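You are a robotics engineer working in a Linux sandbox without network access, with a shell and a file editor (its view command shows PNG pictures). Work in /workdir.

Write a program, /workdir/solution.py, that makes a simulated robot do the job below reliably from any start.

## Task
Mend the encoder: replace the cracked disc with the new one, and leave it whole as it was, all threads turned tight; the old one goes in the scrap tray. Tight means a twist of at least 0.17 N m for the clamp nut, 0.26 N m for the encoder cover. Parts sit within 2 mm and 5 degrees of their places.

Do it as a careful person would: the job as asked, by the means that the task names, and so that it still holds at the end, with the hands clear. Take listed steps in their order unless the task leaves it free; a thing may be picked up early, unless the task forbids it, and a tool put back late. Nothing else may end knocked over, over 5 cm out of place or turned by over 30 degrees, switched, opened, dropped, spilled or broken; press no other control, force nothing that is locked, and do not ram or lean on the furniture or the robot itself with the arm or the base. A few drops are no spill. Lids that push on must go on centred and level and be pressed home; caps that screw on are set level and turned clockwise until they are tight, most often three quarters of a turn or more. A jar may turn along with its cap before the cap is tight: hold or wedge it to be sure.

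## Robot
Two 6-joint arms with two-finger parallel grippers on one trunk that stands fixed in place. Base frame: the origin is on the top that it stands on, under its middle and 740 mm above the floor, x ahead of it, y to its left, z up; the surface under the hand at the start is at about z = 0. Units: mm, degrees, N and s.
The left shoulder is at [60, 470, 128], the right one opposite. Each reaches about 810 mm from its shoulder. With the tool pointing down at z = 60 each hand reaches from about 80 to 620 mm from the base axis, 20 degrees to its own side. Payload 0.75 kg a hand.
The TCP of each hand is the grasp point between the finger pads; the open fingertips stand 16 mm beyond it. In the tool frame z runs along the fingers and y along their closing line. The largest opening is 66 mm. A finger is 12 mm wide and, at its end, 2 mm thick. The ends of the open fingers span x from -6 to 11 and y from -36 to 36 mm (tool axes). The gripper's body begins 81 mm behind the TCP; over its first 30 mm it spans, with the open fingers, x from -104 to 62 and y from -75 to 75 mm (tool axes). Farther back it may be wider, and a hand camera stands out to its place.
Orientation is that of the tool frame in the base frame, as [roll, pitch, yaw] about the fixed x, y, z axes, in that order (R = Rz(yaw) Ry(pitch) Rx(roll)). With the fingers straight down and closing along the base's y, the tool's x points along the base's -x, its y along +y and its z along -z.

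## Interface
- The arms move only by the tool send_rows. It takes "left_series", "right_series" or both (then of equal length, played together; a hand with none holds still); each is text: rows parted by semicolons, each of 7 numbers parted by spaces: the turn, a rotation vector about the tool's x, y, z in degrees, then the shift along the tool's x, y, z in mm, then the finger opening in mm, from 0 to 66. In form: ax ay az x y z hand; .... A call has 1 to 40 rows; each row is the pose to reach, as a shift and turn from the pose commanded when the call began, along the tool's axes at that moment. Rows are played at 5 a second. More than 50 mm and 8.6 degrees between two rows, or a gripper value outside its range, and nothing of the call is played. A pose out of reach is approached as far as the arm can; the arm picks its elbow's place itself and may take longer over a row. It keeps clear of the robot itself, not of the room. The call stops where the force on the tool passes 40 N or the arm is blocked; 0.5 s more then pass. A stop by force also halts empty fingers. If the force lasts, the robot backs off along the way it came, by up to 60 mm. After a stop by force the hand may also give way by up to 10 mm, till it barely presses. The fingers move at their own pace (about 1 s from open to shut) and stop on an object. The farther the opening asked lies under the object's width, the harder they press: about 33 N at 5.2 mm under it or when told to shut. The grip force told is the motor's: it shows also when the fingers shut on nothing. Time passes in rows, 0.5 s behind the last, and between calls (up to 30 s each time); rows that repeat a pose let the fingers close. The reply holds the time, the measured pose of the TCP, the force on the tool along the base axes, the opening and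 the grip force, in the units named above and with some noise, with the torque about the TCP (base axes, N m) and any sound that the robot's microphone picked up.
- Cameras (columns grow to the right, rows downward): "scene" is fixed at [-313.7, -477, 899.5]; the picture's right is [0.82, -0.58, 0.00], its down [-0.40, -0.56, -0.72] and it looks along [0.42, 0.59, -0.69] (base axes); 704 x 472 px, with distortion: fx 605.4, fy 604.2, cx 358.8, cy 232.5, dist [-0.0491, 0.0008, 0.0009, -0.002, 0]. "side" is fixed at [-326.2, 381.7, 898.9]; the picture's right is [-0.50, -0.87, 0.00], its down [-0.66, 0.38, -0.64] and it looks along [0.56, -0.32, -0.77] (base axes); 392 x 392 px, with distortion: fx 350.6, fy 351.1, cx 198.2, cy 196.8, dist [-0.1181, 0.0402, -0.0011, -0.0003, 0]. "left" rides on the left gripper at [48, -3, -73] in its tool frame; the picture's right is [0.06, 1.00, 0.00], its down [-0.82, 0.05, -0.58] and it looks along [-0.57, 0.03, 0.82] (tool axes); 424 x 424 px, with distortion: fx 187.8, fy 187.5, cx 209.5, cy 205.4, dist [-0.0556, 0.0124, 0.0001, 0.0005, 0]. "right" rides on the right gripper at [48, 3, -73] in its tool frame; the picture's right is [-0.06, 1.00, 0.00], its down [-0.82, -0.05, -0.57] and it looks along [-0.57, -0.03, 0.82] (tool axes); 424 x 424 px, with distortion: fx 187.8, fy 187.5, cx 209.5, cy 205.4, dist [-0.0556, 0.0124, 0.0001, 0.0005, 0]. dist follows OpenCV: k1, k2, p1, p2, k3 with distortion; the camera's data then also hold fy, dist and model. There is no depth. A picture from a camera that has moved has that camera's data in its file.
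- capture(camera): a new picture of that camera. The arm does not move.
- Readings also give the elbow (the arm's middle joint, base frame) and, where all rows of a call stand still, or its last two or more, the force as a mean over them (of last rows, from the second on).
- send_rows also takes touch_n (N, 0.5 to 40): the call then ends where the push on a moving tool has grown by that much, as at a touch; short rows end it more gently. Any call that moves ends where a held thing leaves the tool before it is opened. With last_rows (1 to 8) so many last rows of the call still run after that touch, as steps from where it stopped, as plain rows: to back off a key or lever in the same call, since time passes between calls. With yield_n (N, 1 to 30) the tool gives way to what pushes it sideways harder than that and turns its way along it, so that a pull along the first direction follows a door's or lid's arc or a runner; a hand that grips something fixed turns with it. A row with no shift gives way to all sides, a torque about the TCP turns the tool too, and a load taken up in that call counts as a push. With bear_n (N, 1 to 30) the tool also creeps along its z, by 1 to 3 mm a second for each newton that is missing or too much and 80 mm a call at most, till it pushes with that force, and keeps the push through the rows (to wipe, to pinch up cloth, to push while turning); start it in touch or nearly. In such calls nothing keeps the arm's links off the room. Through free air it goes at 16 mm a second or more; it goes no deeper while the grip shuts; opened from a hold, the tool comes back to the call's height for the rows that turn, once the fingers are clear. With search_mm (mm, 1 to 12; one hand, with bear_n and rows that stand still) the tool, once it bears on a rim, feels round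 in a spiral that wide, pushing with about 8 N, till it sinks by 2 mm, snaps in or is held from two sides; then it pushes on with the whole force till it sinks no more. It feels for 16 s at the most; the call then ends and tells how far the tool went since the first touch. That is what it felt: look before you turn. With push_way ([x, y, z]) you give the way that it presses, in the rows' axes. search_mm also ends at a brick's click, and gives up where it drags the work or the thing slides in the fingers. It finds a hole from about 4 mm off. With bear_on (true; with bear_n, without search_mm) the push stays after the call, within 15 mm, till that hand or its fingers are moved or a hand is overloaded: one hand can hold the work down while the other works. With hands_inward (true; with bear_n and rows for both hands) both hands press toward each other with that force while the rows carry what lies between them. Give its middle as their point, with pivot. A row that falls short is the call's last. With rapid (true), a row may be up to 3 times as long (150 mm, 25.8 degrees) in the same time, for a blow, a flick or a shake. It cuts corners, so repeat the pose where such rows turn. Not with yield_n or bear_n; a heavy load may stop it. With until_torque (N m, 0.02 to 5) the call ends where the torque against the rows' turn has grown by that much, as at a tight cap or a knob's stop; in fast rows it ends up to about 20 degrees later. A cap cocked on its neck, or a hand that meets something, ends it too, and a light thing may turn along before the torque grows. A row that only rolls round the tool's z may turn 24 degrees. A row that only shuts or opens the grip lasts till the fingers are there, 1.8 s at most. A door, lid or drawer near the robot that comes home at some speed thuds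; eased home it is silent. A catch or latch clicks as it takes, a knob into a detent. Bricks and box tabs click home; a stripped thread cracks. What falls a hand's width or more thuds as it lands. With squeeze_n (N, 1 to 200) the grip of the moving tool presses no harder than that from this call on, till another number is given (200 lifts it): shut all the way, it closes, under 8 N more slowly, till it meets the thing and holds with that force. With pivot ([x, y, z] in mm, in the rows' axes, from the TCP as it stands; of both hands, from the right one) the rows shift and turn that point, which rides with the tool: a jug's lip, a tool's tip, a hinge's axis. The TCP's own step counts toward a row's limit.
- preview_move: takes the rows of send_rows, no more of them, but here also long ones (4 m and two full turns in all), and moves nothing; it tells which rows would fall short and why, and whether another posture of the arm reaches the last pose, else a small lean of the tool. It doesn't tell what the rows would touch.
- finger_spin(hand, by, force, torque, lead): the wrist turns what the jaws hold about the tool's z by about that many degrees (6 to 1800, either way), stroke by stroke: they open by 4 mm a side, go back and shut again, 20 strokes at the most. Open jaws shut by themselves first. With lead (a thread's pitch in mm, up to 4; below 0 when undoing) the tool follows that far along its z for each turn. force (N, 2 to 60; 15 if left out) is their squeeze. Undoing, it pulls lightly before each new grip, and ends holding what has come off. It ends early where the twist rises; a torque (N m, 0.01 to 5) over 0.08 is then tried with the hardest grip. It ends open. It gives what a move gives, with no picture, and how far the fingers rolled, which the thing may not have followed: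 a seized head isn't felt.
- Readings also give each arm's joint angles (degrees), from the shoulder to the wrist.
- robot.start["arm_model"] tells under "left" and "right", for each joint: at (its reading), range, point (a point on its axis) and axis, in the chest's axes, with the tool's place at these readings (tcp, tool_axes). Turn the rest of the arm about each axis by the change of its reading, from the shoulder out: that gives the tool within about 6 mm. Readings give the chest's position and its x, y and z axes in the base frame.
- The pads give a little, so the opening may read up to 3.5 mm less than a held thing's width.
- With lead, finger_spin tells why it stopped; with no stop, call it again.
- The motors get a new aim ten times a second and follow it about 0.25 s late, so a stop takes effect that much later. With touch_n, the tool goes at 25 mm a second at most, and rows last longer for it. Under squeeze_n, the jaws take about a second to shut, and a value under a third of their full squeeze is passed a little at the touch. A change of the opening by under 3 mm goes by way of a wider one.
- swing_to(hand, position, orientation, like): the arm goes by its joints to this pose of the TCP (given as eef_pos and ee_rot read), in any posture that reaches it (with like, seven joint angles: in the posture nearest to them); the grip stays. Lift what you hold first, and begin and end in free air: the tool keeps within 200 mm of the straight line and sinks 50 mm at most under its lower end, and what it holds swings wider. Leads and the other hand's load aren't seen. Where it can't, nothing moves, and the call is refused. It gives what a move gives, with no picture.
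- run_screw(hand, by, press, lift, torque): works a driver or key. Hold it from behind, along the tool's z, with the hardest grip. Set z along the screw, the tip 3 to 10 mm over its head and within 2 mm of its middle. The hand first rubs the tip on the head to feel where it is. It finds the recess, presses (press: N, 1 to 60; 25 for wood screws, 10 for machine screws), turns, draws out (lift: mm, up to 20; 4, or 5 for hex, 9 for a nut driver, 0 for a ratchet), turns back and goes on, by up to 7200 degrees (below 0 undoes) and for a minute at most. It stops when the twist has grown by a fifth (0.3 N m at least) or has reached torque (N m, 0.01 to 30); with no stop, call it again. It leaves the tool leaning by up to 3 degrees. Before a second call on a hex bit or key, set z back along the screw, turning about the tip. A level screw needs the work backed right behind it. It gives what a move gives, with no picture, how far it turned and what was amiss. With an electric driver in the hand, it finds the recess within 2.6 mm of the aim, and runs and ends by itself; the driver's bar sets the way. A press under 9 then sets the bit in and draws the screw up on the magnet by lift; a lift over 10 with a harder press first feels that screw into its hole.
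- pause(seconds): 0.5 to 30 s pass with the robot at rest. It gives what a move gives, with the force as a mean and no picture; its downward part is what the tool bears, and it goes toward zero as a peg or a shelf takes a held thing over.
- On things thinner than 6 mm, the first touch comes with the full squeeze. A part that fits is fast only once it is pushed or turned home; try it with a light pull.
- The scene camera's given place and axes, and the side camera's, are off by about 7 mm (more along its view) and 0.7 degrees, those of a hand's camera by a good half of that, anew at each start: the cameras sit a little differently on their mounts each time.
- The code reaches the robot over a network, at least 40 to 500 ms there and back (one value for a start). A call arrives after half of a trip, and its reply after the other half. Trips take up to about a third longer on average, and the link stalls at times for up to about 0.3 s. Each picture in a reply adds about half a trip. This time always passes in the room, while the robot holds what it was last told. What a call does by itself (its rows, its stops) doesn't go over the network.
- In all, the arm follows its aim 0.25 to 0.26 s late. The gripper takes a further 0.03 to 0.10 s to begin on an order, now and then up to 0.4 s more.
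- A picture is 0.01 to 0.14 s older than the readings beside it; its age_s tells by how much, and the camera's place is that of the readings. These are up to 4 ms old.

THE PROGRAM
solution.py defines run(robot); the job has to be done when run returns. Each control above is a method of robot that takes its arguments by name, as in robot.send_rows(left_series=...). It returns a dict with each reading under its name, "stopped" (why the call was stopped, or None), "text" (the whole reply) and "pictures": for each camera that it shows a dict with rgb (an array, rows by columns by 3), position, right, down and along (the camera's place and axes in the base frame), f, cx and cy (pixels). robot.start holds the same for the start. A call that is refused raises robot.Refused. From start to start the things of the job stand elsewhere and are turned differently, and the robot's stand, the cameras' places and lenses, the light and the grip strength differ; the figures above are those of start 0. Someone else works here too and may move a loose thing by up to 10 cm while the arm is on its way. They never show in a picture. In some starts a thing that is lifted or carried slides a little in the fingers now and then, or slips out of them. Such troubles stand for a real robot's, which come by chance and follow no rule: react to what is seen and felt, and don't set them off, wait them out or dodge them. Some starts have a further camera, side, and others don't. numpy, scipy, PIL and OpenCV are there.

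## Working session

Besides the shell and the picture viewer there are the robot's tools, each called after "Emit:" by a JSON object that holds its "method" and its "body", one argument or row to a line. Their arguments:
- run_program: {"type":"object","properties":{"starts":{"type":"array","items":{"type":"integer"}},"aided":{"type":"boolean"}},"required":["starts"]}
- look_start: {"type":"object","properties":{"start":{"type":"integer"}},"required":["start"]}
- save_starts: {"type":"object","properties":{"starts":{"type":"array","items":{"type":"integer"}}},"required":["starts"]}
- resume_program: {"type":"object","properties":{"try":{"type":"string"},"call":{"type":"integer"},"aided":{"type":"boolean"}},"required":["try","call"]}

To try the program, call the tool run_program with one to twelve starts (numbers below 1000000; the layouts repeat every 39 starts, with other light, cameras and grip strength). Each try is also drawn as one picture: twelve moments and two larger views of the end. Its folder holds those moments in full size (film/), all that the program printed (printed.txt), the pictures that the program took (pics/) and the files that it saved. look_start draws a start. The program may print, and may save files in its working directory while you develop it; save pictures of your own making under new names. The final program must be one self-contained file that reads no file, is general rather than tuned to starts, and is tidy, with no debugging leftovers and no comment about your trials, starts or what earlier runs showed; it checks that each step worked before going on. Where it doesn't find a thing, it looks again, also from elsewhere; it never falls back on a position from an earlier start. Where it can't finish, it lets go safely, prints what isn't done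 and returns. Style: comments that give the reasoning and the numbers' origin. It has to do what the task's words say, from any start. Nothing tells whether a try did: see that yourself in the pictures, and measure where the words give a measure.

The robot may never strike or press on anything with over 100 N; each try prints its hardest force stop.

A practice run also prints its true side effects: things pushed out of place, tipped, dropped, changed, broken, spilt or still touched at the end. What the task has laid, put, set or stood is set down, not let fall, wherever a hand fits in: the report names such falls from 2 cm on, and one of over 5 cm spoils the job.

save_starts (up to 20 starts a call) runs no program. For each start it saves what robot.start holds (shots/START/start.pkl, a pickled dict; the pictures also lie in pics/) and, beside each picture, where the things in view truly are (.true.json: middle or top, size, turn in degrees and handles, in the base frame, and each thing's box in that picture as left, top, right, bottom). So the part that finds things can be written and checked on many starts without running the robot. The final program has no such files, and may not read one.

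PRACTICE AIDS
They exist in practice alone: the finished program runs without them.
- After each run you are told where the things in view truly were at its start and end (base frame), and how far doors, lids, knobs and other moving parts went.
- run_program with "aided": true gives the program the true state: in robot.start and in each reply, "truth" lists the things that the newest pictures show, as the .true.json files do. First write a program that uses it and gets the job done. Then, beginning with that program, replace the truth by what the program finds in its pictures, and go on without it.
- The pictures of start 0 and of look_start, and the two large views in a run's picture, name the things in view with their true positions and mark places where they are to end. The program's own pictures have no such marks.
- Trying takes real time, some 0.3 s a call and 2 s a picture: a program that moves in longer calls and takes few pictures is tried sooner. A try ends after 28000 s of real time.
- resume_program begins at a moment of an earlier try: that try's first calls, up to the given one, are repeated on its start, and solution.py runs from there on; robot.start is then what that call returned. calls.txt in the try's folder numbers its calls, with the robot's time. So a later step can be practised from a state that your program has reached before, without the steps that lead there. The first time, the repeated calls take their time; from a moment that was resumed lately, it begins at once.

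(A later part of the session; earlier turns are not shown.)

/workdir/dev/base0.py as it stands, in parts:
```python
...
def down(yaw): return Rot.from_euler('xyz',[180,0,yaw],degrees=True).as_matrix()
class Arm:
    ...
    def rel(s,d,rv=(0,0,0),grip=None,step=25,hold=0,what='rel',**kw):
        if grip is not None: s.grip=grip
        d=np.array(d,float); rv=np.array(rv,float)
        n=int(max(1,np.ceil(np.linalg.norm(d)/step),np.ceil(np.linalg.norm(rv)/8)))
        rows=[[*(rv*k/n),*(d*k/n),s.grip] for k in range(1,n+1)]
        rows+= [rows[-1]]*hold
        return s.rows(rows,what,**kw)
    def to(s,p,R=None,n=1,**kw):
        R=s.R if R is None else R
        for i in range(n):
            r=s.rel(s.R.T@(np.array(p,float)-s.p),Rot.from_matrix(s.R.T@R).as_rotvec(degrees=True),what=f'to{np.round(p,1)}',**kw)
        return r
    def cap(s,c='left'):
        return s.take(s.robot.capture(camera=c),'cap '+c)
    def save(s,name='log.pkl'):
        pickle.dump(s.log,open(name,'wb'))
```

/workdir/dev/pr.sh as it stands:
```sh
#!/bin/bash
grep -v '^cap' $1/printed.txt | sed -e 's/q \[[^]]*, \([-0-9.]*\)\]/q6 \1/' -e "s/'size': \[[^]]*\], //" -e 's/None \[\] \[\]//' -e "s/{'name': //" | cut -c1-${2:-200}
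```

Emit:
{"method": "resume_program", "body": {
  "try": "runs/010_start0",
  "call": 264,
  "aided": true
}}

```text
start 0: the program ran to its end; ended at 670 s after 80 calls; force stops 0; side effects: encoder nut is still touched; picture: runs/011_start0/film.png
truly, at the start (base frame, mm): new disc middle [169.0, 338.0, 8.0], turned -102.0 degrees; encoder cover middle [175.0, 140.0, 82.0], turned -90.0 degrees; encoder scrap top [215.0, -90.0, 4.0], turned -90.0 degrees; leaflet middle [388.0, 174.0, 133.0], turned -88.0 degrees; disc carrier middle [102.0, 316.0, 11.0], turned -82.0 degrees; card tray left back ear middle [234.0, -558.0, 2.0], turned to 0.0 degrees (shut 90.0, open 0.0); card tray left inner wall middle [145.0, -488.0, 2.0], turned to 0.0 degrees (shut 90.0, open 0.0); card tray left wall top middle [145.0, -520.0, 2.0], turned to 0.0 degrees (shut 90.0, open 0.0); leaflet middle [474.0, -680.0, 133.0], turned -90.0 degrees; card tray left outer wall middle [145.0, -552.0, 2.0], turned to 0.0 degrees (shut 90.0, open 0.0); card tray back wall middle [236.0, -680.0, 2.0], turned to 0.0 degrees (shut 90.0, open 0.0); card tray middle [145.0, -680.0, 2.0], turned -90.0 degrees; blue impeller middle [50.0, -320.0, 23.0], turned -79.0 degrees; red impeller middle [320.0, -770.0, 23.0], turned -90.0 degrees
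truly, at the end (base frame, mm): new disc middle [175.0, 140.0, 76.0], turned -102.0 degrees; clamp nut middle [175.0, 140.0, 93.0], turned 0.0 degrees; encoder cover middle [224.0, 252.0, 28.0], turned 175.0 degrees; cracked disc middle [209.0, -71.0, 12.0], turned -90.0 degrees; encoder scrap top [215.0, -90.0, 4.0], turned -90.0 degrees; leaflet middle [388.0, 174.0, 133.0], turned -88.0 degrees; disc carrier middle [102.0, 316.0, 11.0], turned -82.0 degrees; scrap tray middle [215.0, -90.0, 12.0], turned -90.0 degrees; card tray left back ear middle [234.0, -558.0, 2.0], turned to 0.0 degrees (shut 90.0, open 0.0); card tray left inner wall middle [145.0, -488.0, 2.0], turned to 0.0 degrees (shut 90.0, open 0.0); card tray left wall top middle [145.0, -520.0, 2.0], turned to 0.0 degrees (shut 90.0, open 0.0); leaflet middle [474.0, -680.0, 133.0], turned -90.0 degrees; card tray left outer wall middle [145.0, -552.0, 2.0], turned to 0.0 degrees (shut 90.0, open 0.0); card tray back wall middle [236.0, -680.0, 2.0], turned to 0.0 degrees (shut 90.0, open 0.0); card tray middle [145.0, -680.0, 2.0], turned -90.0 degrees; blue impeller middle [50.0, -320.0, 23.0], turned -79.0 degrees
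truly, parts that move: card tray left back ear turns from 90 (shut) to 0 (open) degrees: 0 at the start, 0 to 0 on the way, 0 at the end; card tray left inner wall turns from 90 (shut) to 0 (open) degrees: 0 at the start, 0 to 0 on the way, 0 at the end; card tray left wall top turns from 90 (shut) to 0 (open) degrees: 0 at the start, 0 to 0 on the way, 0 at the end; card tray left outer wall turns from 90 (shut) to 0 (open) degrees: 0 at the start, 0 to 0 on the way, 0 at the end; card tray back wall turns from 90 (shut) to 0 (open) degrees: 0 at the start, 0 to 0 on the way, 0 at the end
7.1, 139.4, 105.8] [179.9, -0.5, -129.5] F [-0.4, 1.2, 0.0] M [0.0, 0.09, -0.03] w 23.4 32.9 q [70.2, 2.9, 0.0, 110.5, 0.6, 66.5, 120.4] None [] []
turn t 650.8 [177.6, 139.8, 105.5] [179.8, 0.2, -8.7] F [0.2, -2.2, -0.6] M [0.31, 0.1, 0.1] w 23.4 33.0 q [70.2, 2.9, 0.0, 110.5, 0.3, 66.5, -118.6] None [] []
cap left t None None None F None M None w None None q None None ['taken'] ['left']
    {'name': 'clamp nut', 'centre': [175.0, 140.0, 94.0], 'size': [25.0, 25.0, 19.0], 'yaw': -94.0, 'tilt': 0, 'foot_top_z': [85.0, 104.0]}
rel t 652.8 [177.4, 139.4, 105.5] [179.6, 0.3, -9.4] F [0.1, -1.4, 0.1] M [0.04, -0.02, 0.04] w 35.4 0.0 q [70.2, 2.9, 0.0, 110.5, 0.4, 66.4, -119.3] None [] []
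back t 656.0 [177.5, 138.4, 105.3] [-179.8, -0.6, -130.5] F [-0.5, 0.2, 1.0] M [0.05, -0.02, -0.06] w 35.4 0.1 q [70.2, 3.0, 0.0, 110.5, 0.5, 66.1, 119.5] None [] []
rel t 657.8 [176.6, 138.9, 105.2] [-180.0, -0.6, -129.6] F [-1.5, 1.6, 2.4] M [0.02, 0.05, 0.0] w 23.4 33.2 q [70.3, 3.0, 0.0, 110.5, 0.6, 66.2, 120.5] None [] []
turn t 661.0 [178.7, 139.9, 104.4] [179.7, 0.1, -8.4] F [-0.4, 2.6, 1.0] M [0.34, 0.04, 0.08] w 23.4 33.1 q [70.1, 3.0, 0.0, 110.6, 0.2, 66.2, -118.4] None [] []
cap left t None None None F None M None w None None q None None ['taken'] ['left']
    {'name': 'clamp nut', 'centre': [175.0, 140.0, 94.0], 'size': [25.0, 25.0, 19.0], 'yaw': 29.0, 'tilt': 0, 'foot_top_z': [84.0, 103.0]}
rel t 663.0 [178.4, 138.7, 104.7] [179.5, 0.1, -9.2] F [0.2, 0.9, -0.3] M [0.09, -0.03, 0.05] w 35.4 0.0 q [70.1, 3.0, 0.0, 110.6, 0.4, 66.0, -119.3] None [] []
back t 666.2 [178.9, 138.2, 104.7] [-179.6, -0.5, -129.6] F [0.4, -0.7, 0.1] M [-0.06, 0.05, -0.01] w 35.4 0.0 q [70.1, 3.0, 0.0, 110.6, 0.3, 65.8, 120.3] None [] []
rel t 668.1 [177.4, 139.7, 104.6] [179.9, -0.3, -129.5] F [-0.2, 3.6, 2.0] M [0.03, 0.04, 0.01] w 23.7 33.3 q [70.3, 3.0, 0.0, 110.6, 0.4, 66.3, 120.6] None [] []
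turn t 669.7 [177.5, 139.9, 104.3] [-179.9, -0.2, -175.1] F [-0.1, 0.6, -1.0] M [-0.14, 0.01, -0.09] w 23.4 33.8 q [70.3, 3.0, 0.0, 110.6, 0.3, 66.3, 75.1] stopped in row 4 (left hand): the torque grew by the amount asked; the commanded pose is now the measured one ['stopped in row 4 (left hand): the torque grew by the amount asked; the commanded pose is now the measured one'] []
cap left t None None None F None M None w None None q None None ['taken'] ['left']
    {'name': 'clamp nut', 'centre': [175.0, 140.0, 93.0], 'size': [25.0, 25.0, 19.0], 'yaw': 0.0, 'tilt': 0, 'foot_top_z': [84.0, 103.0]}
```

```bash
cd /workdir; dev/pr.sh runs/011_start0 330 | grep -v "^rel.*w 3[56]" | head -90
```

```text
start t 537.4 [177.1, 140.4, 124.7] [-179.9, -0.1, 109.9] F [-0.7, -0.1, 1.3] M [0.02, -0.03, 0.03] w 20.7 33.0 q6 0.2 None ['taken'] ['left']
rel t 539.0 [177.9, 139.5, 115.9] [-179.9, 0.0, 109.9] F [-0.9, -1.5, 1.0] M [0.05, -0.01, 0.09] w 20.7 33.6 q6 0.1 
    'new disc', 'centre': [175.0, 142.0, 103.0], 'yaw': -102.0, 'tilt': 1, 'foot_top_z': [95.0, 112.0]}
rel t 540.9 [178.3, 138.7, 106.5] [-179.9, 0.0, 109.9] F [0.6, -1.0, 1.0] M [0.03, 0.0, -0.06] w 20.7 33.2 q6 0.1 
    'new disc', 'centre': [175.0, 141.0, 94.0], 'yaw': -102.0, 'tilt': 1, 'foot_top_z': [86.0, 102.0]}
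rel t 542.7 [178.1, 138.3, 98.5] [-179.9, 0.0, 110.1] F [0.3, -1.2, 2.1] M [-0.02, -0.01, -0.05] w 20.7 32.9 q6 0.3 
    'new disc', 'centre': [175.0, 140.0, 86.0], 'yaw': -102.0, 'tilt': 1, 'foot_top_z': [77.0, 94.0]}
rel t 544.5 [178.3, 138.4, 89.8] [-179.9, 0.0, 110.2] F [-0.2, -1.6, 2.2] M [0.01, 0.04, 0.01] w 20.7 33.0 q6 0.3 
    'new disc', 'centre': [175.0, 140.0, 77.0], 'yaw': -102.0, 'tilt': 1, 'foot_top_z': [69.0, 86.0]}
rel t 546.4 [178.4, 138.3, 88.6] [-179.9, 0.1, 110.2] F [-0.4, -0.2, 1.0] M [-0.08, 0.04, -0.04] w 20.7 32.7 q6 0.3 stopped in row 3 (left hand): the force on the tool changed by as much as was asked; the commanded pose now lies on the row's line, as far along as the tool got ["stopped in row 3 (left hand): the force on the tool
    'new disc', 'centre': [175.0, 140.0, 76.0], 'yaw': -102.0, 'tilt': 1, 'foot_top_z': [68.0, 85.0]}
rel t 548.4 [178.7, 138.4, 88.6] [180.0, 0.1, 110.1] F [0.6, 0.5, -0.3] M [0.02, 0.01, 0.0] w 39.6 0.0 q6 0.3 
rel t 549.8 [178.7, 138.3, 140.9] [-180.0, -1.0, 110.1] F [0.8, 0.1, -2.0] M [-0.03, 0.05, -0.06] w 39.6 0.1 q6 0.3 
    'new disc', 'centre': [175.0, 140.0, 76.0], 'yaw': -102.0, 'tilt': 0, 'foot_top_z': [68.0, 84.0]}
to[ 68.5 220.  150. ] t 552.3 [66.8, 217.7, 154.4] [179.9, 1.3, 109.9] F [0.8, -3.3, -0.7] M [-0.06, 0.02, -0.02] w 39.6 0.1 q6 18.8 
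to[ 68.5 220.   50. ] t 554.1 [67.8, 219.0, 55.6] [-179.8, 0.5, 109.8] F [-0.8, -0.5, 1.7] M [0.01, -0.03, 0.05] w 39.6 0.0 q6 17.9 
to[ 68.5 220.   50. ] t 555.1 [67.9, 220.3, 48.8] [-179.9, 0.2, 109.8] F [0.1, -0.3, 2.2] M [0.06, 0.0, -0.02] w 39.6 0.0 q6 17.9 
to[ 68.5 220.   22. ] t 556.3 [69.2, 218.7, 23.2] [-180.0, -0.2, 110.2] F [-0.3, -0.9, 2.9] M [0.03, 0.03, 0.03] w 39.6 0.0 q6 17.9 
to[ 68.5 220.   22. ] t 557.3 [69.2, 221.4, 20.5] [-180.0, -0.2, 110.2] F [-1.1, -1.1, 2.1] M [0.07, 0.01, 0.0] w 39.6 0.1 q6 17.9 
rel t 559.7 [69.3, 221.7, 20.1] [-180.0, -0.2, 110.1] F [-1.7, -2.9, 3.5] M [0.05, 0.01, 0.05] w 23.4 33.0 q6 17.9 
to[ 68.5 220.  150. ] t 562.2 [69.4, 225.3, 143.6] [179.6, -1.2, 110.2] F [1.5, -0.4, -3.0] M [-0.07, 0.05, -0.04] w 23.4 33.6 q6 18.0 
to[177.5 139.5 150. ] t 564.3 [174.1, 138.8, 152.6] [-179.7, 0.1, 109.9] F [-3.0, 3.3, -0.9] M [0.03, 0.01, 0.07] w 23.4 32.9 q6 0.5 
back t 566.3 [175.4, 138.8, 152.8] [-180.0, -0.3, -130.7] F [-0.2, 1.4, -1.2] M [0.04, 0.01, -0.03] w 23.4 33.1 q6 119.8 
to[177.5 139.5 128. ] t 567.3 [176.4, 137.2, 136.4] [-179.2, -0.6, -130.0] F [-1.1, -1.3, 1.1] M [0.0, 0.05, -0.05] w 23.4 33.7 q6 120.5 
to[177.5 139.5 128. ] t 568.3 [178.4, 138.0, 125.5] [179.9, 0.0, -129.6] F [-0.2, 0.5, 0.8] M [0.02, 0.01, -0.03] w 23.4 32.5 q6 120.7 
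to[177.5 139.5 128. ] t 569.3 [178.4, 139.2, 124.1] [179.8, 0.0, -129.5] F [-0.2, -2.6, -0.7] M [-0.05, -0.08, 0.03] w 23.4 32.6 q6 120.7 
    'clamp nut', 'centre': [177.0, 141.0, 114.0], 'yaw': 17.0, 'tilt': 2, 'foot_top_z': [104.0, 124.0]}
rel t 571.1 [178.6, 139.1, 119.6] [-179.9, -0.2, -129.6] F [0.0, -2.0, 0.8] M [0.03, 0.0, 0.04] w 23.4 32.9 q6 120.6 
    'clamp nut', 'centre': [177.0, 141.0, 108.0], 'yaw': 17.0, 'tilt': 2, 'foot_top_z': [98.0, 118.0]}
rel t 573.4 [176.6, 138.6, 111.4] [179.9, -0.5, -129.5] F [-1.4, -0.3, -4.0] M [-0.16, -0.02, -0.04] w 23.4 33.5 q6 120.5 stopped in row 3 (left hand): the force on the tool changed by as much as was asked; the commanded pose now lies on the row's line, as far along as the tool got ["stopped in row 3 (left hand): the force on th
    'clamp nut', 'centre': [175.0, 140.0, 101.0], 'yaw': 17.0, 'tilt': 0, 'foot_top_z': [91.0, 111.0]}
rel t 575.0 [176.9, 138.5, 111.5] [-180.0, -0.4, -129.6] F [-0.1, -1.6, 0.2] M [0.09, 0.07, -0.05] w 23.4 33.5 q6 120.6 
turn t 578.2 [178.5, 139.6, 110.8] [179.8, 0.2, -8.8] F [-0.4, 0.6, 3.0] M [0.4, 0.02, 0.06] w 23.4 33.2 q6 -118.9 
    'clamp nut', 'centre': [175.0, 140.0, 100.0], 'yaw': 139.0, 'tilt': 0, 'foot_top_z': [91.0, 110.0]}
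back t 583.5 [178.9, 139.0, 110.7] [-179.9, -0.4, -129.7] F [-1.1, 3.3, -0.3] M [-0.07, -0.03, -0.01] w 35.4 0.1 q6 120.2 
rel t 585.3 [177.6, 139.6, 110.7] [179.7, -0.4, -129.4] F [-1.2, 1.8, 2.7] M [0.09, -0.02, 0.06] w 23.4 33.6 q6 120.5 
turn t 588.6 [177.3, 139.7, 110.2] [179.9, 0.2, -9.2] F [-0.3, 2.0, 5.0] M [0.4, -0.03, 0.1] w 23.4 33.2 q6 -119.0 
    'clamp nut', 'centre': [175.0, 140.0, 99.0], 'yaw': -100.0, 'tilt': 0, 'foot_top_z': [90.0, 109.0]}
back t 593.9 [178.0, 137.8, 110.0] [-179.7, -0.5, -130.0] F [-0.1, 0.6, 0.6] M [-0.04, -0.01, -0.03] w 36.3 0.0 q6 120.1 
rel t 595.8 [176.9, 139.0, 109.9] [179.9, -0.4, -129.8] F [-1.7, 3.0, 0.3] M [-0.06, -0.05, -0.05] w 23.7 33.5 q6 120.3 
turn t 599.0 [178.4, 139.7, 109.6] [179.8, 0.3, -8.7] F [1.2, -1.4, 3.7] M [0.42, 0.04, 0.08] w 23.7 33.3 q6 -118.8 
    'clamp nut', 'centre': [175.0, 140.0, 99.0], 'yaw': 22.0, 'tilt': 0, 'foot_top_z': [89.0, 108.0]}
back t 604.2 [178.9, 138.5, 109.4] [-179.7, -0.5, -129.8] F [0.3, 2.7, 0.1] M [-0.07, 0.0, -0.05] w 35.7 0.1 q6 120.0 
rel t 606.1 [177.2, 139.6, 109.3] [179.8, -0.3, -129.7] F [-2.4, 4.5, 1.1] M [-0.14, -0.03, 0.0] w 23.7 32.9 q6 120.3 
turn t 609.4 [177.6, 139.9, 108.7] [179.9, 0.3, -8.9] F [-1.2, 4.2, 0.7] M [0.4, -0.01, 0.05] w 23.4 32.8 q6 -118.8 
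    'clamp nut', 'centre': [175.0, 140.0, 98.0], 'yaw': 141.0, 'tilt': 0, 'foot_top_z': [88.0, 107.0]}
back t 614.6 [178.1, 137.8, 108.5] [-179.7, -0.6, -129.9] F [0.3, -1.0, -0.5] M [-0.02, 0.0, -0.03] w 35.4 0.0 q6 120.1 
rel t 616.6 [176.8, 138.9, 108.8] [179.9, -0.6, -129.6] F [-1.1, 2.0, 1.5] M [0.0, -0.07, 0.01] w 23.4 33.0 q6 120.4 
turn t 619.8 [178.7, 139.8, 108.1] [179.8, 0.1, -8.8] F [-0.7, 1.5, 1.0] M [0.45, -0.05, 0.02] w 23.4 33.4 q6 -118.7 
    'clamp nut', 'centre': [175.0, 140.0, 97.0], 'yaw': -99.0, 'tilt': 0, 'foot_top_z': [87.0, 106.0]}
back t 625.1 [178.8, 138.6, 107.7] [-179.7, -0.5, -129.9] F [-0.8, 1.6, 0.5] M [-0.07, -0.01, -0.06] w 36.3 0.1 q6 120.1 
rel t 627.1 [177.2, 139.2, 107.8] [179.9, -0.4, -129.5] F [-1.8, 4.0, 2.9] M [-0.05, 0.03, -0.02] w 23.7 33.6 q6 120.5 
turn t 630.3 [177.8, 139.8, 107.3] [179.8, 0.2, -8.6] F [-0.7, 1.2, 3.2] M [0.35, 0.15, 0.07] w 23.7 32.7 q6 -118.5 
    'clamp nut', 'centre': [175.0, 140.0, 96.0], 'yaw': 24.0, 'tilt': 0, 'foot_top_z': [87.0, 106.0]}
back t 635.5 [177.6, 138.2, 106.9] [-179.8, -0.6, -130.2] F [-1.0, 0.3, 0.3] M [0.09, -0.04, -0.07] w 35.7 0.2 q6 119.8 
rel t 637.3 [176.4, 138.5, 107.0] [-180.0, -0.6, -129.6] F [-0.3, 2.9, 2.2] M [0.05, 0.08, -0.05] w 23.7 32.7 q6 120.5 
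turn t 640.5 [178.8, 139.9, 106.3] [179.7, 0.1, -8.6] F [-0.5, 1.6, 1.5] M [0.34, -0.02, 0.07] w 23.4 33.3 q6 -118.6 
    'clamp nut', 'centre': [175.0, 140.0, 95.0], 'yaw': 144.0, 'tilt': 0, 'foot_top_z': [86.0, 105.0]}
back t 645.8 [178.6, 139.2, 106.0] [-179.8, -0.4, -130.0] F [-0.2, 0.9, 0.2] M [-0.08, 0.0, 0.0] w 35.4 0.0 q6 120.0 
rel t 647.6 [177.1, 139.4, 105.8] [179.9, -0.5, -129.5] F [-0.4, 1.2, 0.0] M [0.0, 0.09, -0.03] w 23.4 32.9 q6 120.4 
turn t 650.8 [177.6, 139.8, 105.5] [179.8, 0.2, -8.7] F [0.2, -2.2, -0.6] M [0.31, 0.1, 0.1] w 23.4 33.0 q6 -118.6 
    'clamp nut', 'centre': [175.0, 140.0, 94.0], 'yaw': -94.0, 'tilt': 0, 'foot_top_z': [85.0, 104.0]}
back t 656.0 [177.5, 138.4, 105.3] [-179.8, -0.6, -130.5] F [-0.5, 0.2, 1.0] M [0.05, -0.02, -0.06] w 35.4 0.1 q6 119.5 
rel t 657.8 [176.6, 138.9, 105.2] [-180.0, -0.6, -129.6] F [-1.5, 1.6, 2.4] M [0.02, 0.05, 0.0] w 23.4 33.2 q6 120.5 
turn t 661.0 [178.7, 139.9, 104.4] [179.7, 0.1, -8.4] F [-0.4, 2.6, 1.0] M [0.34, 0.04, 0.08] w 23.4 33.1 q6 -118.4 
    'clamp nut', 'centre': [175.0, 140.0, 94.0], 'yaw': 29.0, 'tilt': 0, 'foot_top_z': [84.0, 103.0]}
back t 666.2 [178.9, 138.2, 104.7] [-179.6, -0.5, -129.6] F [0.4, -0.7, 0.1] M [-0.06, 0.05, -0.01] w 35.4 0.0 q6 120.3 
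rel t 668.1 [177.4, 139.7, 104.6] [179.9, -0.3, -129.5] F [-0.2, 3.6, 2.0] M [0.03, 0.04, 0.01] w 23.7 33.3 q6 120.6 
turn t 669.7 [177.5, 139.9, 104.3] [-179.9, -0.2, -175.1] F [-0.1, 0.6, -1.0] M [-0.14, 0.01, -0.09] w 23.4 33.8 q6 75.1 stopped in row 4 (left hand): the torque grew by the amount asked; the commanded pose is now the measured one ['stopped in row 4 (left hand): the torque grew by the amount asked; the commanded pose is now the 
    'clamp nut', 'centre': [175.0, 140.0, 93.0], 'yaw': 0.0, 'tilt': 0, 'foot_top_z': [84.0, 103.0]}
```

```bash
cd /workdir; tail -2 runs/011_start0/calls.txt; cat > dev/e8.py <<'E'
def run(robot):
    a=Arm(robot)
    def tr(*n):
        for k in n: print('   ',a.truth[k])
    try:
        a.grip=0
        for k in range(22):
            a.rel([0,0,0],[0,0,2 if k<14 else 4],hold=3,what='step')
            if k%3==0: a.cap(); tr('clamp nut')
        a.cap(); tr('clamp nut')
    finally:
        a.save()
E
cat dev/base0.py dev/e8.py > solution.py
```

```text
343 669.7 s send_rows
344 670.0 s capture
```

Emit:
{"method": "resume_program", "body": {
  "try": "runs/011_start0",
  "call": 344,
  "aided": true
}}

```text
start 0: the program ran to its end; ended at 710 s after 31 calls; force stops 0; side effects: encoder nut is still touched; picture: runs/012_start0/film.png
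truly, at the start (base frame, mm): new disc middle [169.0, 338.0, 8.0], turned -102.0 degrees; encoder cover middle [175.0, 140.0, 82.0], turned -90.0 degrees; encoder scrap top [215.0, -90.0, 4.0], turned -90.0 degrees; leaflet middle [388.0, 174.0, 133.0], turned -88.0 degrees; disc carrier middle [102.0, 316.0, 11.0], turned -82.0 degrees; card tray left back ear middle [234.0, -558.0, 2.0], turned to 0.0 degrees (shut 90.0, open 0.0); card tray left inner wall middle [145.0, -488.0, 2.0], turned to 0.0 degrees (shut 90.0, open 0.0); card tray left wall top middle [145.0, -520.0, 2.0], turned to 0.0 degrees (shut 90.0, open 0.0); leaflet middle [474.0, -680.0, 133.0], turned -90.0 degrees; card tray left outer wall middle [145.0, -552.0, 2.0], turned to 0.0 degrees (shut 90.0, open 0.0); card tray back wall middle [236.0, -680.0, 2.0], turned to 0.0 degrees (shut 90.0, open 0.0); card tray middle [145.0, -680.0, 2.0], turned -90.0 degrees; blue impeller middle [50.0, -320.0, 23.0], turned -79.0 degrees; red impeller middle [320.0, -770.0, 23.0], turned -90.0 degrees
truly, at the end (base frame, mm): new disc middle [175.0, 140.0, 76.0], turned -104.0 degrees; clamp nut middle [175.0, 140.0, 93.0], turned -20.0 degrees; encoder cover middle [224.0, 252.0, 28.0], turned 175.0 degrees; cracked disc middle [209.0, -71.0, 12.0], turned -90.0 degrees; encoder scrap top [215.0, -90.0, 4.0], turned -90.0 degrees; leaflet middle [388.0, 174.0, 133.0], turned -88.0 degrees; disc carrier middle [102.0, 316.0, 11.0], turned -82.0 degrees; scrap tray middle [215.0, -90.0, 12.0], turned -90.0 degrees; card tray left back ear middle [234.0, -558.0, 2.0], turned to 0.0 degrees (shut 90.0, open 0.0); card tray left inner wall middle [145.0, -488.0, 2.0], turned to 0.0 degrees (shut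 90.0, open 0.0); card tray left wall top middle [145.0, -520.0, 2.0], turned to 0.0 degrees (shut 90.0, open 0.0); leaflet middle [474.0, -680.0, 133.0], turned -90.0 degrees; card tray left outer wall middle [145.0, -552.0, 2.0], turned to 0.0 degrees (shut 90.0, open 0.0); card tray back wall middle [236.0, -680.0, 2.0], turned to 0.0 degrees (shut 90.0, open 0.0); card tray middle [145.0, -680.0, 2.0], turned -90.0 degrees; blue impeller middle [50.0, -320.0, 23.0], turned -79.0 degrees
truly, parts that move: card tray left back ear turns from 90 (shut) to 0 (open) degrees: 0 at the start, 0 to 0 on the way, 0 at the end; card tray left inner wall turns from 90 (shut) to 0 (open) degrees: 0 at the start, 0 to 0 on the way, 0 at the end; card tray left wall top turns from 90 (shut) to 0 (open) degrees: 0 at the start, 0 to 0 on the way, 0 at the end; card tray left outer wall turns from 90 (shut) to 0 (open) degrees: 0 at the start, 0 to 0 on the way, 0 at the end; card tray back wall turns from 90 (shut) to 0 (open) degrees: 0 at the start, 0 to 0 on the way, 0 at the end
  {'name': 'clamp nut', 'centre': [175.0, 140.0, 93.0], 'size': [25.0, 25.0, 19.0], 'yaw': -17.0, 'tilt': 0, 'foot_top_z': [84.0, 103.0]}
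step t 694.8 [178.2, 139.5, 104.3] [-179.7, 0.0, 158.3] F [0.6, -0.6, -2.8] M [-0.11, -0.05, 0.17] w 23.7 33.5 q [70.2, 3.1, 0.0, 110.6, 0.3, 66.2, 48.3] None [] []
step t 696.4 [178.2, 139.5, 104.3] [-179.7, 0.0, 154.4] F [0.7, -3.5, 2.0] M [0.28, 0.02, 0.24] w 23.4 33.2 q [70.2, 3.1, 0.0, 110.6, 0.3, 66.2, 44.4] None [] []
step t 698.0 [177.7, 139.7, 104.2] [-179.7, -0.1, 150.3] F [-0.2, -2.7, 1.8] M [0.19, 0.03, 0.22] w 23.4 32.5 q [70.2, 3.1, 0.0, 110.6, 0.4, 66.3, 40.3] None [] []
cap left t None None None F None M None w None None q None None ['taken'] ['left']
    {'name': 'clamp nut', 'centre': [175.0, 140.0, 93.0], 'size': [25.0, 25.0, 19.0], 'yaw': -17.0, 'tilt': 0, 'foot_top_z': [84.0, 103.0]}
step t 700.1 [177.1, 140.0, 104.3] [-179.7, -0.2, 146.4] F [0.4, -1.2, 1.9] M [0.1, 0.08, 0.31] w 23.4 33.2 q [70.2, 3.1, 0.0, 110.6, 0.5, 66.4, 36.4] None [] []
step t 701.7 [176.5, 140.4, 104.0] [-179.7, -0.4, 142.1] F [-2.0, 1.4, 0.1] M [-0.05, 0.1, 0.33] w 23.7 33.1 q [70.2, 3.1, 0.0, 110.6, 0.6, 66.5, 32.0] None [] []
step t 703.4 [176.0, 140.9, 104.0] [-179.7, -0.6, 138.3] F [-3.2, 0.8, -0.2] M [0.15, -0.11, 0.29] w 23.7 33.4 q [70.2, 3.1, 0.0, 110.6, 0.7, 66.7, 28.2] None [] []
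cap left t None None None F None M None w None None q None None ['taken'] ['left']
    {'name': 'clamp nut', 'centre': [175.0, 140.0, 93.0], 'size': [25.0, 25.0, 19.0], 'yaw': -19.0, 'tilt': 0, 'foot_top_z': [84.0, 103.0]}
step t 705.5 [175.7, 141.5, 104.1] [-179.8, -0.7, 134.0] F [-2.4, 2.8, 5.5] M [0.15, 0.07, 0.21] w 23.7 33.1 q [70.3, 3.1, 0.0, 110.6, 0.6, 66.9, 24.1] None [] []
step t 707.1 [175.4, 142.1, 104.4] [-179.7, -0.8, 129.9] F [-1.8, 3.4, 7.2] M [0.3, -0.04, 0.32] w 23.4 32.9 q [70.3, 3.0, 0.0, 110.7, 0.6, 67.0, 19.9] None [] []
step t 708.7 [175.1, 142.9, 103.8] [-179.7, -0.9, 125.8] F [-1.8, 3.1, 4.3] M [0.24, 0.02, 0.29] w 23.4 33.1 q [70.3, 3.0, 0.0, 110.8, 0.6, 67.1, 15.8] None [] []
cap left t None None None F None M None w None None q None None ['taken'] ['left']
    {'name': 'clamp nut', 'centre': [175.0, 140.0, 93.0], 'size': [25.0, 25.0, 19.0], 'yaw': -20.0, 'tilt': 0, 'foot_top_z': [84.0, 103.0]}
cap left t None None None F None M None w None None q None None ['taken'] ['left']
    {'name': 'clamp nut', 'centre': [175.0, 140.0, 93.0], 'size': [25.0, 25.0, 19.0], 'yaw': -20.0, 'tilt': 0, 'foot_top_z': [84.0, 103.0]}
```

```bash
cd /workdir; dev/pr.sh runs/012_start0 230 
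```

```text
start t 670.0 [177.3, 139.9, 104.1] [-179.9, -0.2, -174.8] F [-0.5, 0.9, 0.0] M [-0.16, -0.01, -0.11] w 23.4 33.0 q6 75.3 None ['taken'] ['left']
step t 671.7 [177.3, 139.9, 104.1] [-179.9, -0.2, -176.3] F [-1.3, 0.3, -1.1] M [0.0, 0.08, 0.13] w 23.4 33.1 q6 73.9 
    'clamp nut', 'centre': [175.0, 140.0, 93.0], 'yaw': -2.0, 'tilt': 0, 'foot_top_z': [84.0, 103.0]}
step t 673.7 [177.3, 139.9, 104.1] [-179.9, -0.2, -177.9] F [-1.2, 2.1, 1.8] M [0.05, 0.1, 0.15] w 23.4 33.1 q6 72.3 
step t 675.4 [177.3, 139.9, 104.1] [-179.8, -0.3, 179.8] F [-0.9, -0.5, 0.9] M [0.13, 0.02, 0.1] w 23.4 32.9 q6 69.9 
step t 677.0 [177.3, 139.9, 104.1] [-179.9, -0.3, 177.8] F [-0.7, 1.7, -0.5] M [0.12, 0.01, 0.17] w 23.4 32.7 q6 67.9 
    'clamp nut', 'centre': [175.0, 140.0, 93.0], 'yaw': -8.0, 'tilt': 0, 'foot_top_z': [84.0, 103.0]}
step t 679.0 [177.3, 139.9, 104.1] [-179.9, -0.3, 175.9] F [-0.4, 1.3, 0.1] M [0.03, 0.04, 0.17] w 23.4 32.7 q6 65.9 
step t 680.6 [177.3, 139.9, 104.1] [-179.9, -0.3, 173.9] F [-0.4, -1.2, 0.9] M [0.11, 0.03, 0.2] w 23.4 32.2 q6 63.9 
step t 682.2 [177.3, 139.9, 104.1] [-179.8, -0.2, 172.0] F [-0.8, 0.5, 0.6] M [-0.13, 0.02, 0.27] w 23.4 33.2 q6 62.1 
    'clamp nut', 'centre': [175.0, 140.0, 93.0], 'yaw': -13.0, 'tilt': 0, 'foot_top_z': [84.0, 103.0]}
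step t 684.3 [177.4, 139.9, 104.1] [-179.8, -0.2, 170.2] F [-1.0, 0.1, 0.1] M [-0.13, 0.04, 0.24] w 23.4 33.1 q6 60.2 
step t 685.9 [177.5, 139.8, 104.1] [-179.8, -0.2, 168.4] F [-1.6, 0.9, -0.2] M [-0.06, 0.04, 0.29] w 23.4 33.0 q6 58.5 
step t 687.5 [177.7, 139.8, 104.1] [-179.9, -0.2, 166.2] F [-1.2, 2.3, 1.8] M [-0.02, 0.07, 0.27] w 23.4 33.4 q6 56.3 
    'clamp nut', 'centre': [175.0, 140.0, 93.0], 'yaw': -15.0, 'tilt': 0, 'foot_top_z': [84.0, 103.0]}
step t 689.6 [178.0, 139.6, 104.4] [-179.8, -0.2, 164.3] F [0.0, -0.1, 1.4] M [0.1, 0.0, 0.18] w 23.4 33.5 q6 54.3 
step t 691.2 [178.4, 139.5, 104.4] [-179.8, -0.1, 162.0] F [0.8, -2.1, -0.3] M [0.26, -0.03, 0.27] w 23.4 33.0 q6 52.0 
step t 692.8 [178.5, 139.5, 104.3] [-179.8, 0.0, 160.5] F [0.3, -2.6, 0.8] M [0.31, -0.01, 0.3] w 23.4 33.1 q6 50.6 
    'clamp nut', 'centre': [175.0, 140.0, 93.0], 'yaw': -17.0, 'tilt': 0, 'foot_top_z': [84.0, 103.0]}
step t 694.8 [178.2, 139.5, 104.3] [-179.7, 0.0, 158.3] F [0.6, -0.6, -2.8] M [-0.11, -0.05, 0.17] w 23.7 33.5 q6 48.3 
step t 696.4 [178.2, 139.5, 104.3] [-179.7, 0.0, 154.4] F [0.7, -3.5, 2.0] M [0.28, 0.02, 0.24] w 23.4 33.2 q6 44.4 
step t 698.0 [177.7, 139.7, 104.2] [-179.7, -0.1, 150.3] F [-0.2, -2.7, 1.8] M [0.19, 0.03, 0.22] w 23.4 32.5 q6 40.3 
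    'clamp nut', 'centre': [175.0, 140.0, 93.0], 'yaw': -17.0, 'tilt': 0, 'foot_top_z': [84.0, 103.0]}
step t 700.1 [177.1, 140.0, 104.3] [-179.7, -0.2, 146.4] F [0.4, -1.2, 1.9] M [0.1, 0.08, 0.31] w 23.4 33.2 q6 36.4 
step t 701.7 [176.5, 140.4, 104.0] [-179.7, -0.4, 142.1] F [-2.0, 1.4, 0.1] M [-0.05, 0.1, 0.33] w 23.7 33.1 q6 32.0 
step t 703.4 [176.0, 140.9, 104.0] [-179.7, -0.6, 138.3] F [-3.2, 0.8, -0.2] M [0.15, -0.11, 0.29] w 23.7 33.4 q6 28.2 
    'clamp nut', 'centre': [175.0, 140.0, 93.0], 'yaw': -19.0, 'tilt': 0, 'foot_top_z': [84.0, 103.0]}
step t 705.5 [175.7, 141.5, 104.1] [-179.8, -0.7, 134.0] F [-2.4, 2.8, 5.5] M [0.15, 0.07, 0.21] w 23.7 33.1 q6 24.1 
step t 707.1 [175.4, 142.1, 104.4] [-179.7, -0.8, 129.9] F [-1.8, 3.4, 7.2] M [0.3, -0.04, 0.32] w 23.4 32.9 q6 19.9 
step t 708.7 [175.1, 142.9, 103.8] [-179.7, -0.9, 125.8] F [-1.8, 3.1, 4.3] M [0.24, 0.02, 0.29] w 23.4 33.1 q6 15.8 
    'clamp nut', 'centre': [175.0, 140.0, 93.0], 'yaw': -20.0, 'tilt': 0, 'foot_top_z': [84.0, 103.0]}
    'clamp nut', 'centre': [175.0, 140.0, 93.0], 'yaw': -20.0, 'tilt': 0, 'foot_top_z': [84.0, 103.0]}
```

```bash
cd /workdir; tail -1 runs/012_start0/calls.txt; cat > dev/e9.py <<'E'
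def run(robot):
    a=Arm(robot)
    def tr(*n):
        for k in n: print('   ',a.truth[k])
    try:
        R=down(110)
        a.rel([0,0,0],grip=40,hold=2)
        a.to([177.5,139.5,160],R,grip=66); a.cap(); tr('clamp nut')
        n=np.array(a.truth['encoder cover']['centre'])+[2.5,0,0]
        a.to([n[0],n[1],150],R,n=1)
        a.to([n[0],n[1],80],R,n=2)
        a.to([n[0],n[1],48],R,n=2); a.cap()
        a.rel([0,0,0],grip=0,hold=3); a.cap()
        a.to([n[0],n[1],175],R,n=1)
        a.to([177.5,139.5,175],R,n=1)
        a.rows([[0,0,-20*i,0,0,0,0] for i in range(1,7)],'back')
        a.to([177.5,139.5,160],down(230),n=3); a.cap(); tr('encoder cover')
        for k in range(5):
            r=a.rel([0,0,15],step=3,touch_n=8); a.cap(); tr('encoder cover')
            if r['stopped']: break
        a.rel([0,0,3],hold=1)
        for k in range(8):
            rows=[[0,0,20*i,0,0,i*20/360*1.5,0] for i in range(1,13)]
            r=a.rows(rows,'turn',until_torque=0.15); a.cap(); tr('encoder cover')
            if r['stopped'] and k>2: break
            n=int(round((120-a.r['left_joint angles'][6])/20))
            a.rel([0,0,0],grip=62,hold=2)
            a.rows([[0,0,-20*i,0,0,0,62] for i in range(1,n+1)],'back')
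            a.rel([0,0,0],grip=0,hold=3)
        for k in range(22):
            a.rel([0,0,0],[0,0,3],hold=3,what='step')
            if k%3==0: a.cap(); tr('encoder cover')
        for k in range(10):
            a.rel([0,0,0],[0,0,-3],hold=3,what='step')
            if k%3==0: a.cap(); tr('encoder cover')
    finally:
        a.save()
E
cat dev/base0.py dev/e9.py > solution.py
```

```text
375 709.4 s capture
```

Emit:
{"method": "resume_program", "body": {
  "try": "runs/012_start0",
  "call": 375,
  "aided": true
}}

```text
start 0: the program ran to its end; ended at 861 s after 98 calls; force stops 0; side effects: encoder cover is still touched; picture: runs/013_start0/film.png
truly, at the start (base frame, mm): new disc middle [169.0, 338.0, 8.0], turned -102.0 degrees; encoder cover middle [175.0, 140.0, 82.0], turned -90.0 degrees; encoder scrap top [215.0, -90.0, 4.0], turned -90.0 degrees; leaflet middle [388.0, 174.0, 133.0], turned -88.0 degrees; disc carrier middle [102.0, 316.0, 11.0], turned -82.0 degrees; card tray left back ear middle [234.0, -558.0, 2.0], turned to 0.0 degrees (shut 90.0, open 0.0); card tray left inner wall middle [145.0, -488.0, 2.0], turned to 0.0 degrees (shut 90.0, open 0.0); card tray left wall top middle [145.0, -520.0, 2.0], turned to 0.0 degrees (shut 90.0, open 0.0); leaflet middle [474.0, -680.0, 133.0], turned -90.0 degrees; card tray left outer wall middle [145.0, -552.0, 2.0], turned to 0.0 degrees (shut 90.0, open 0.0); card tray back wall middle [236.0, -680.0, 2.0], turned to 0.0 degrees (shut 90.0, open 0.0); card tray middle [145.0, -680.0, 2.0], turned -90.0 degrees; blue impeller middle [50.0, -320.0, 23.0], turned -79.0 degrees; red impeller middle [320.0, -770.0, 23.0], turned -90.0 degrees
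truly, at the end (base frame, mm): new disc middle [175.0, 140.0, 76.0], turned -104.0 degrees; clamp nut middle [175.0, 140.0, 93.0], turned -20.0 degrees; encoder cover middle [175.0, 140.0, 82.0], turned -44.0 degrees; cracked disc middle [209.0, -71.0, 12.0], turned -90.0 degrees; encoder scrap top [215.0, -90.0, 4.0], turned -90.0 degrees; leaflet middle [388.0, 174.0, 133.0], turned -88.0 degrees; disc carrier middle [102.0, 316.0, 11.0], turned -82.0 degrees; scrap tray middle [215.0, -90.0, 12.0], turned -90.0 degrees; card tray left back ear middle [234.0, -558.0, 2.0], turned to 0.0 degrees (shut 90.0, open 0.0); card tray left inner wall middle [145.0, -488.0, 2.0], turned to 0.0 degrees (shut 90.0, open 0.0); card tray left wall top middle [145.0, -520.0, 2.0], turned to 0.0 degrees (shut 90.0, open 0.0); leaflet middle [474.0, -680.0, 133.0], turned -90.0 degrees; card tray left outer wall middle [145.0, -552.0, 2.0], turned to 0.0 degrees (shut 90.0, open 0.0); card tray back wall middle [236.0, -680.0, 2.0], turned to 0.0 degrees (shut 90.0, open 0.0); card tray middle [145.0, -680.0, 2.0], turned -90.0 degrees; blue impeller middle [50.0, -320.0, 23.0], turned -79.0 degrees
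truly, parts that move: card tray left back ear turns from 90 (shut) to 0 (open) degrees: 0 at the start, 0 to 0 on the way, 0 at the end; card tray left inner wall turns from 90 (shut) to 0 (open) degrees: 0 at the start, 0 to 0 on the way, 0 at the end; card tray left wall top turns from 90 (shut) to 0 (open) degrees: 0 at the start, 0 to 0 on the way, 0 at the end; card tray left outer wall turns from 90 (shut) to 0 (open) degrees: 0 at the start, 0 to 0 on the way, 0 at the end; card tray back wall turns from 90 (shut) to 0 (open) degrees: 0 at the start, 0 to 0 on the way, 0 at the end
.33] w 39.3 27.4 q [69.0, 4.4, 0.0, 110.1, -0.3, 62.6, -150.5] None [] []
cap left t None None None F None M None w None None q None None ['taken'] ['left']
    {'name': 'encoder cover', 'centre': [175.0, 140.0, 82.0], 'size': [79.0, 79.0, 56.0], 'yaw': -66.0, 'tilt': 0, 'foot_top_z': [54.0, 110.0]}
step t 847.0 [192.4, 129.2, 98.9] [178.9, -2.7, -36.7] F [12.6, -15.9, -4.2] M [-0.3, -0.14, -0.34] w 38.7 31.9 q [69.0, 4.4, 0.0, 110.1, -0.7, 62.6, -147.4] None [] []
step t 848.6 [193.9, 129.8, 99.0] [179.0, -2.8, -33.6] F [14.2, -16.2, -2.7] M [-0.41, 0.0, -0.36] w 38.4 30.1 q [69.0, 4.4, 0.0, 110.0, -0.9, 62.7, -144.3] None [] []
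step t 850.2 [194.3, 130.6, 98.8] [178.9, -2.6, -30.8] F [12.2, -14.4, -0.6] M [-0.28, -0.12, -0.43] w 38.4 30.6 q [68.9, 4.4, 0.0, 110.0, -0.9, 62.8, -141.6] None [] []
cap left t None None None F None M None w None None q None None ['taken'] ['left']
    {'name': 'encoder cover', 'centre': [175.0, 140.0, 82.0], 'size': [79.0, 79.0, 56.0], 'yaw': -61.0, 'tilt': 0, 'foot_top_z': [54.0, 110.0]}
step t 852.3 [194.9, 131.6, 98.7] [179.0, -2.4, -27.5] F [13.2, -13.3, 0.0] M [-0.23, 0.05, -0.36] w 38.4 30.3 q [68.7, 4.4, 0.0, 110.0, -0.9, 63.0, -138.4] None [] []
step t 853.9 [195.7, 132.5, 98.8] [179.1, -2.5, -24.2] F [14.5, -14.5, 0.3] M [-0.22, 0.09, -0.34] w 37.8 28.8 q [68.7, 4.4, 0.0, 110.1, -1.3, 63.1, -135.1] None [] []
step t 855.5 [196.1, 133.3, 98.7] [179.1, -2.3, -21.3] F [15.5, -13.7, 0.1] M [-0.21, 0.04, -0.34] w 37.5 27.7 q [68.6, 4.4, 0.0, 110.1, -1.3, 63.3, -132.3] None [] []
cap left t None None None F None M None w None None q None None ['taken'] ['left']
    {'name': 'encoder cover', 'centre': [175.0, 140.0, 82.0], 'size': [79.0, 79.0, 56.0], 'yaw': -53.0, 'tilt': 0, 'foot_top_z': [54.0, 110.0]}
step t 857.5 [196.7, 134.6, 98.7] [179.2, -2.1, -17.9] F [14.6, -10.9, -0.4] M [-0.36, 0.03, -0.24] w 37.5 27.8 q [68.5, 4.4, 0.0, 110.1, -1.3, 63.5, -129.0] None [] []
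step t 859.1 [196.9, 135.5, 98.7] [179.3, -1.9, -14.9] F [13.1, -10.2, -0.4] M [-0.37, -0.01, -0.2] w 37.5 27.5 q [68.4, 4.4, 0.0, 110.1, -1.3, 63.7, -126.1] None [] []
step t 860.7 [197.0, 136.8, 98.6] [179.3, -1.9, -11.5] F [14.7, -11.3, -0.8] M [-0.26, 0.15, -0.12] w 37.5 27.8 q [68.3, 4.3, 0.0, 110.3, -1.4, 63.9, -122.6] None [] []
cap left t None None None F None M None w None None q None None ['taken'] ['left']
    {'name': 'encoder cover', 'centre': [175.0, 140.0, 82.0], 'size': [79.0, 79.0, 56.0], 'yaw': -44.0, 'tilt': 0, 'foot_top_z': [54.0, 110.0]}
```

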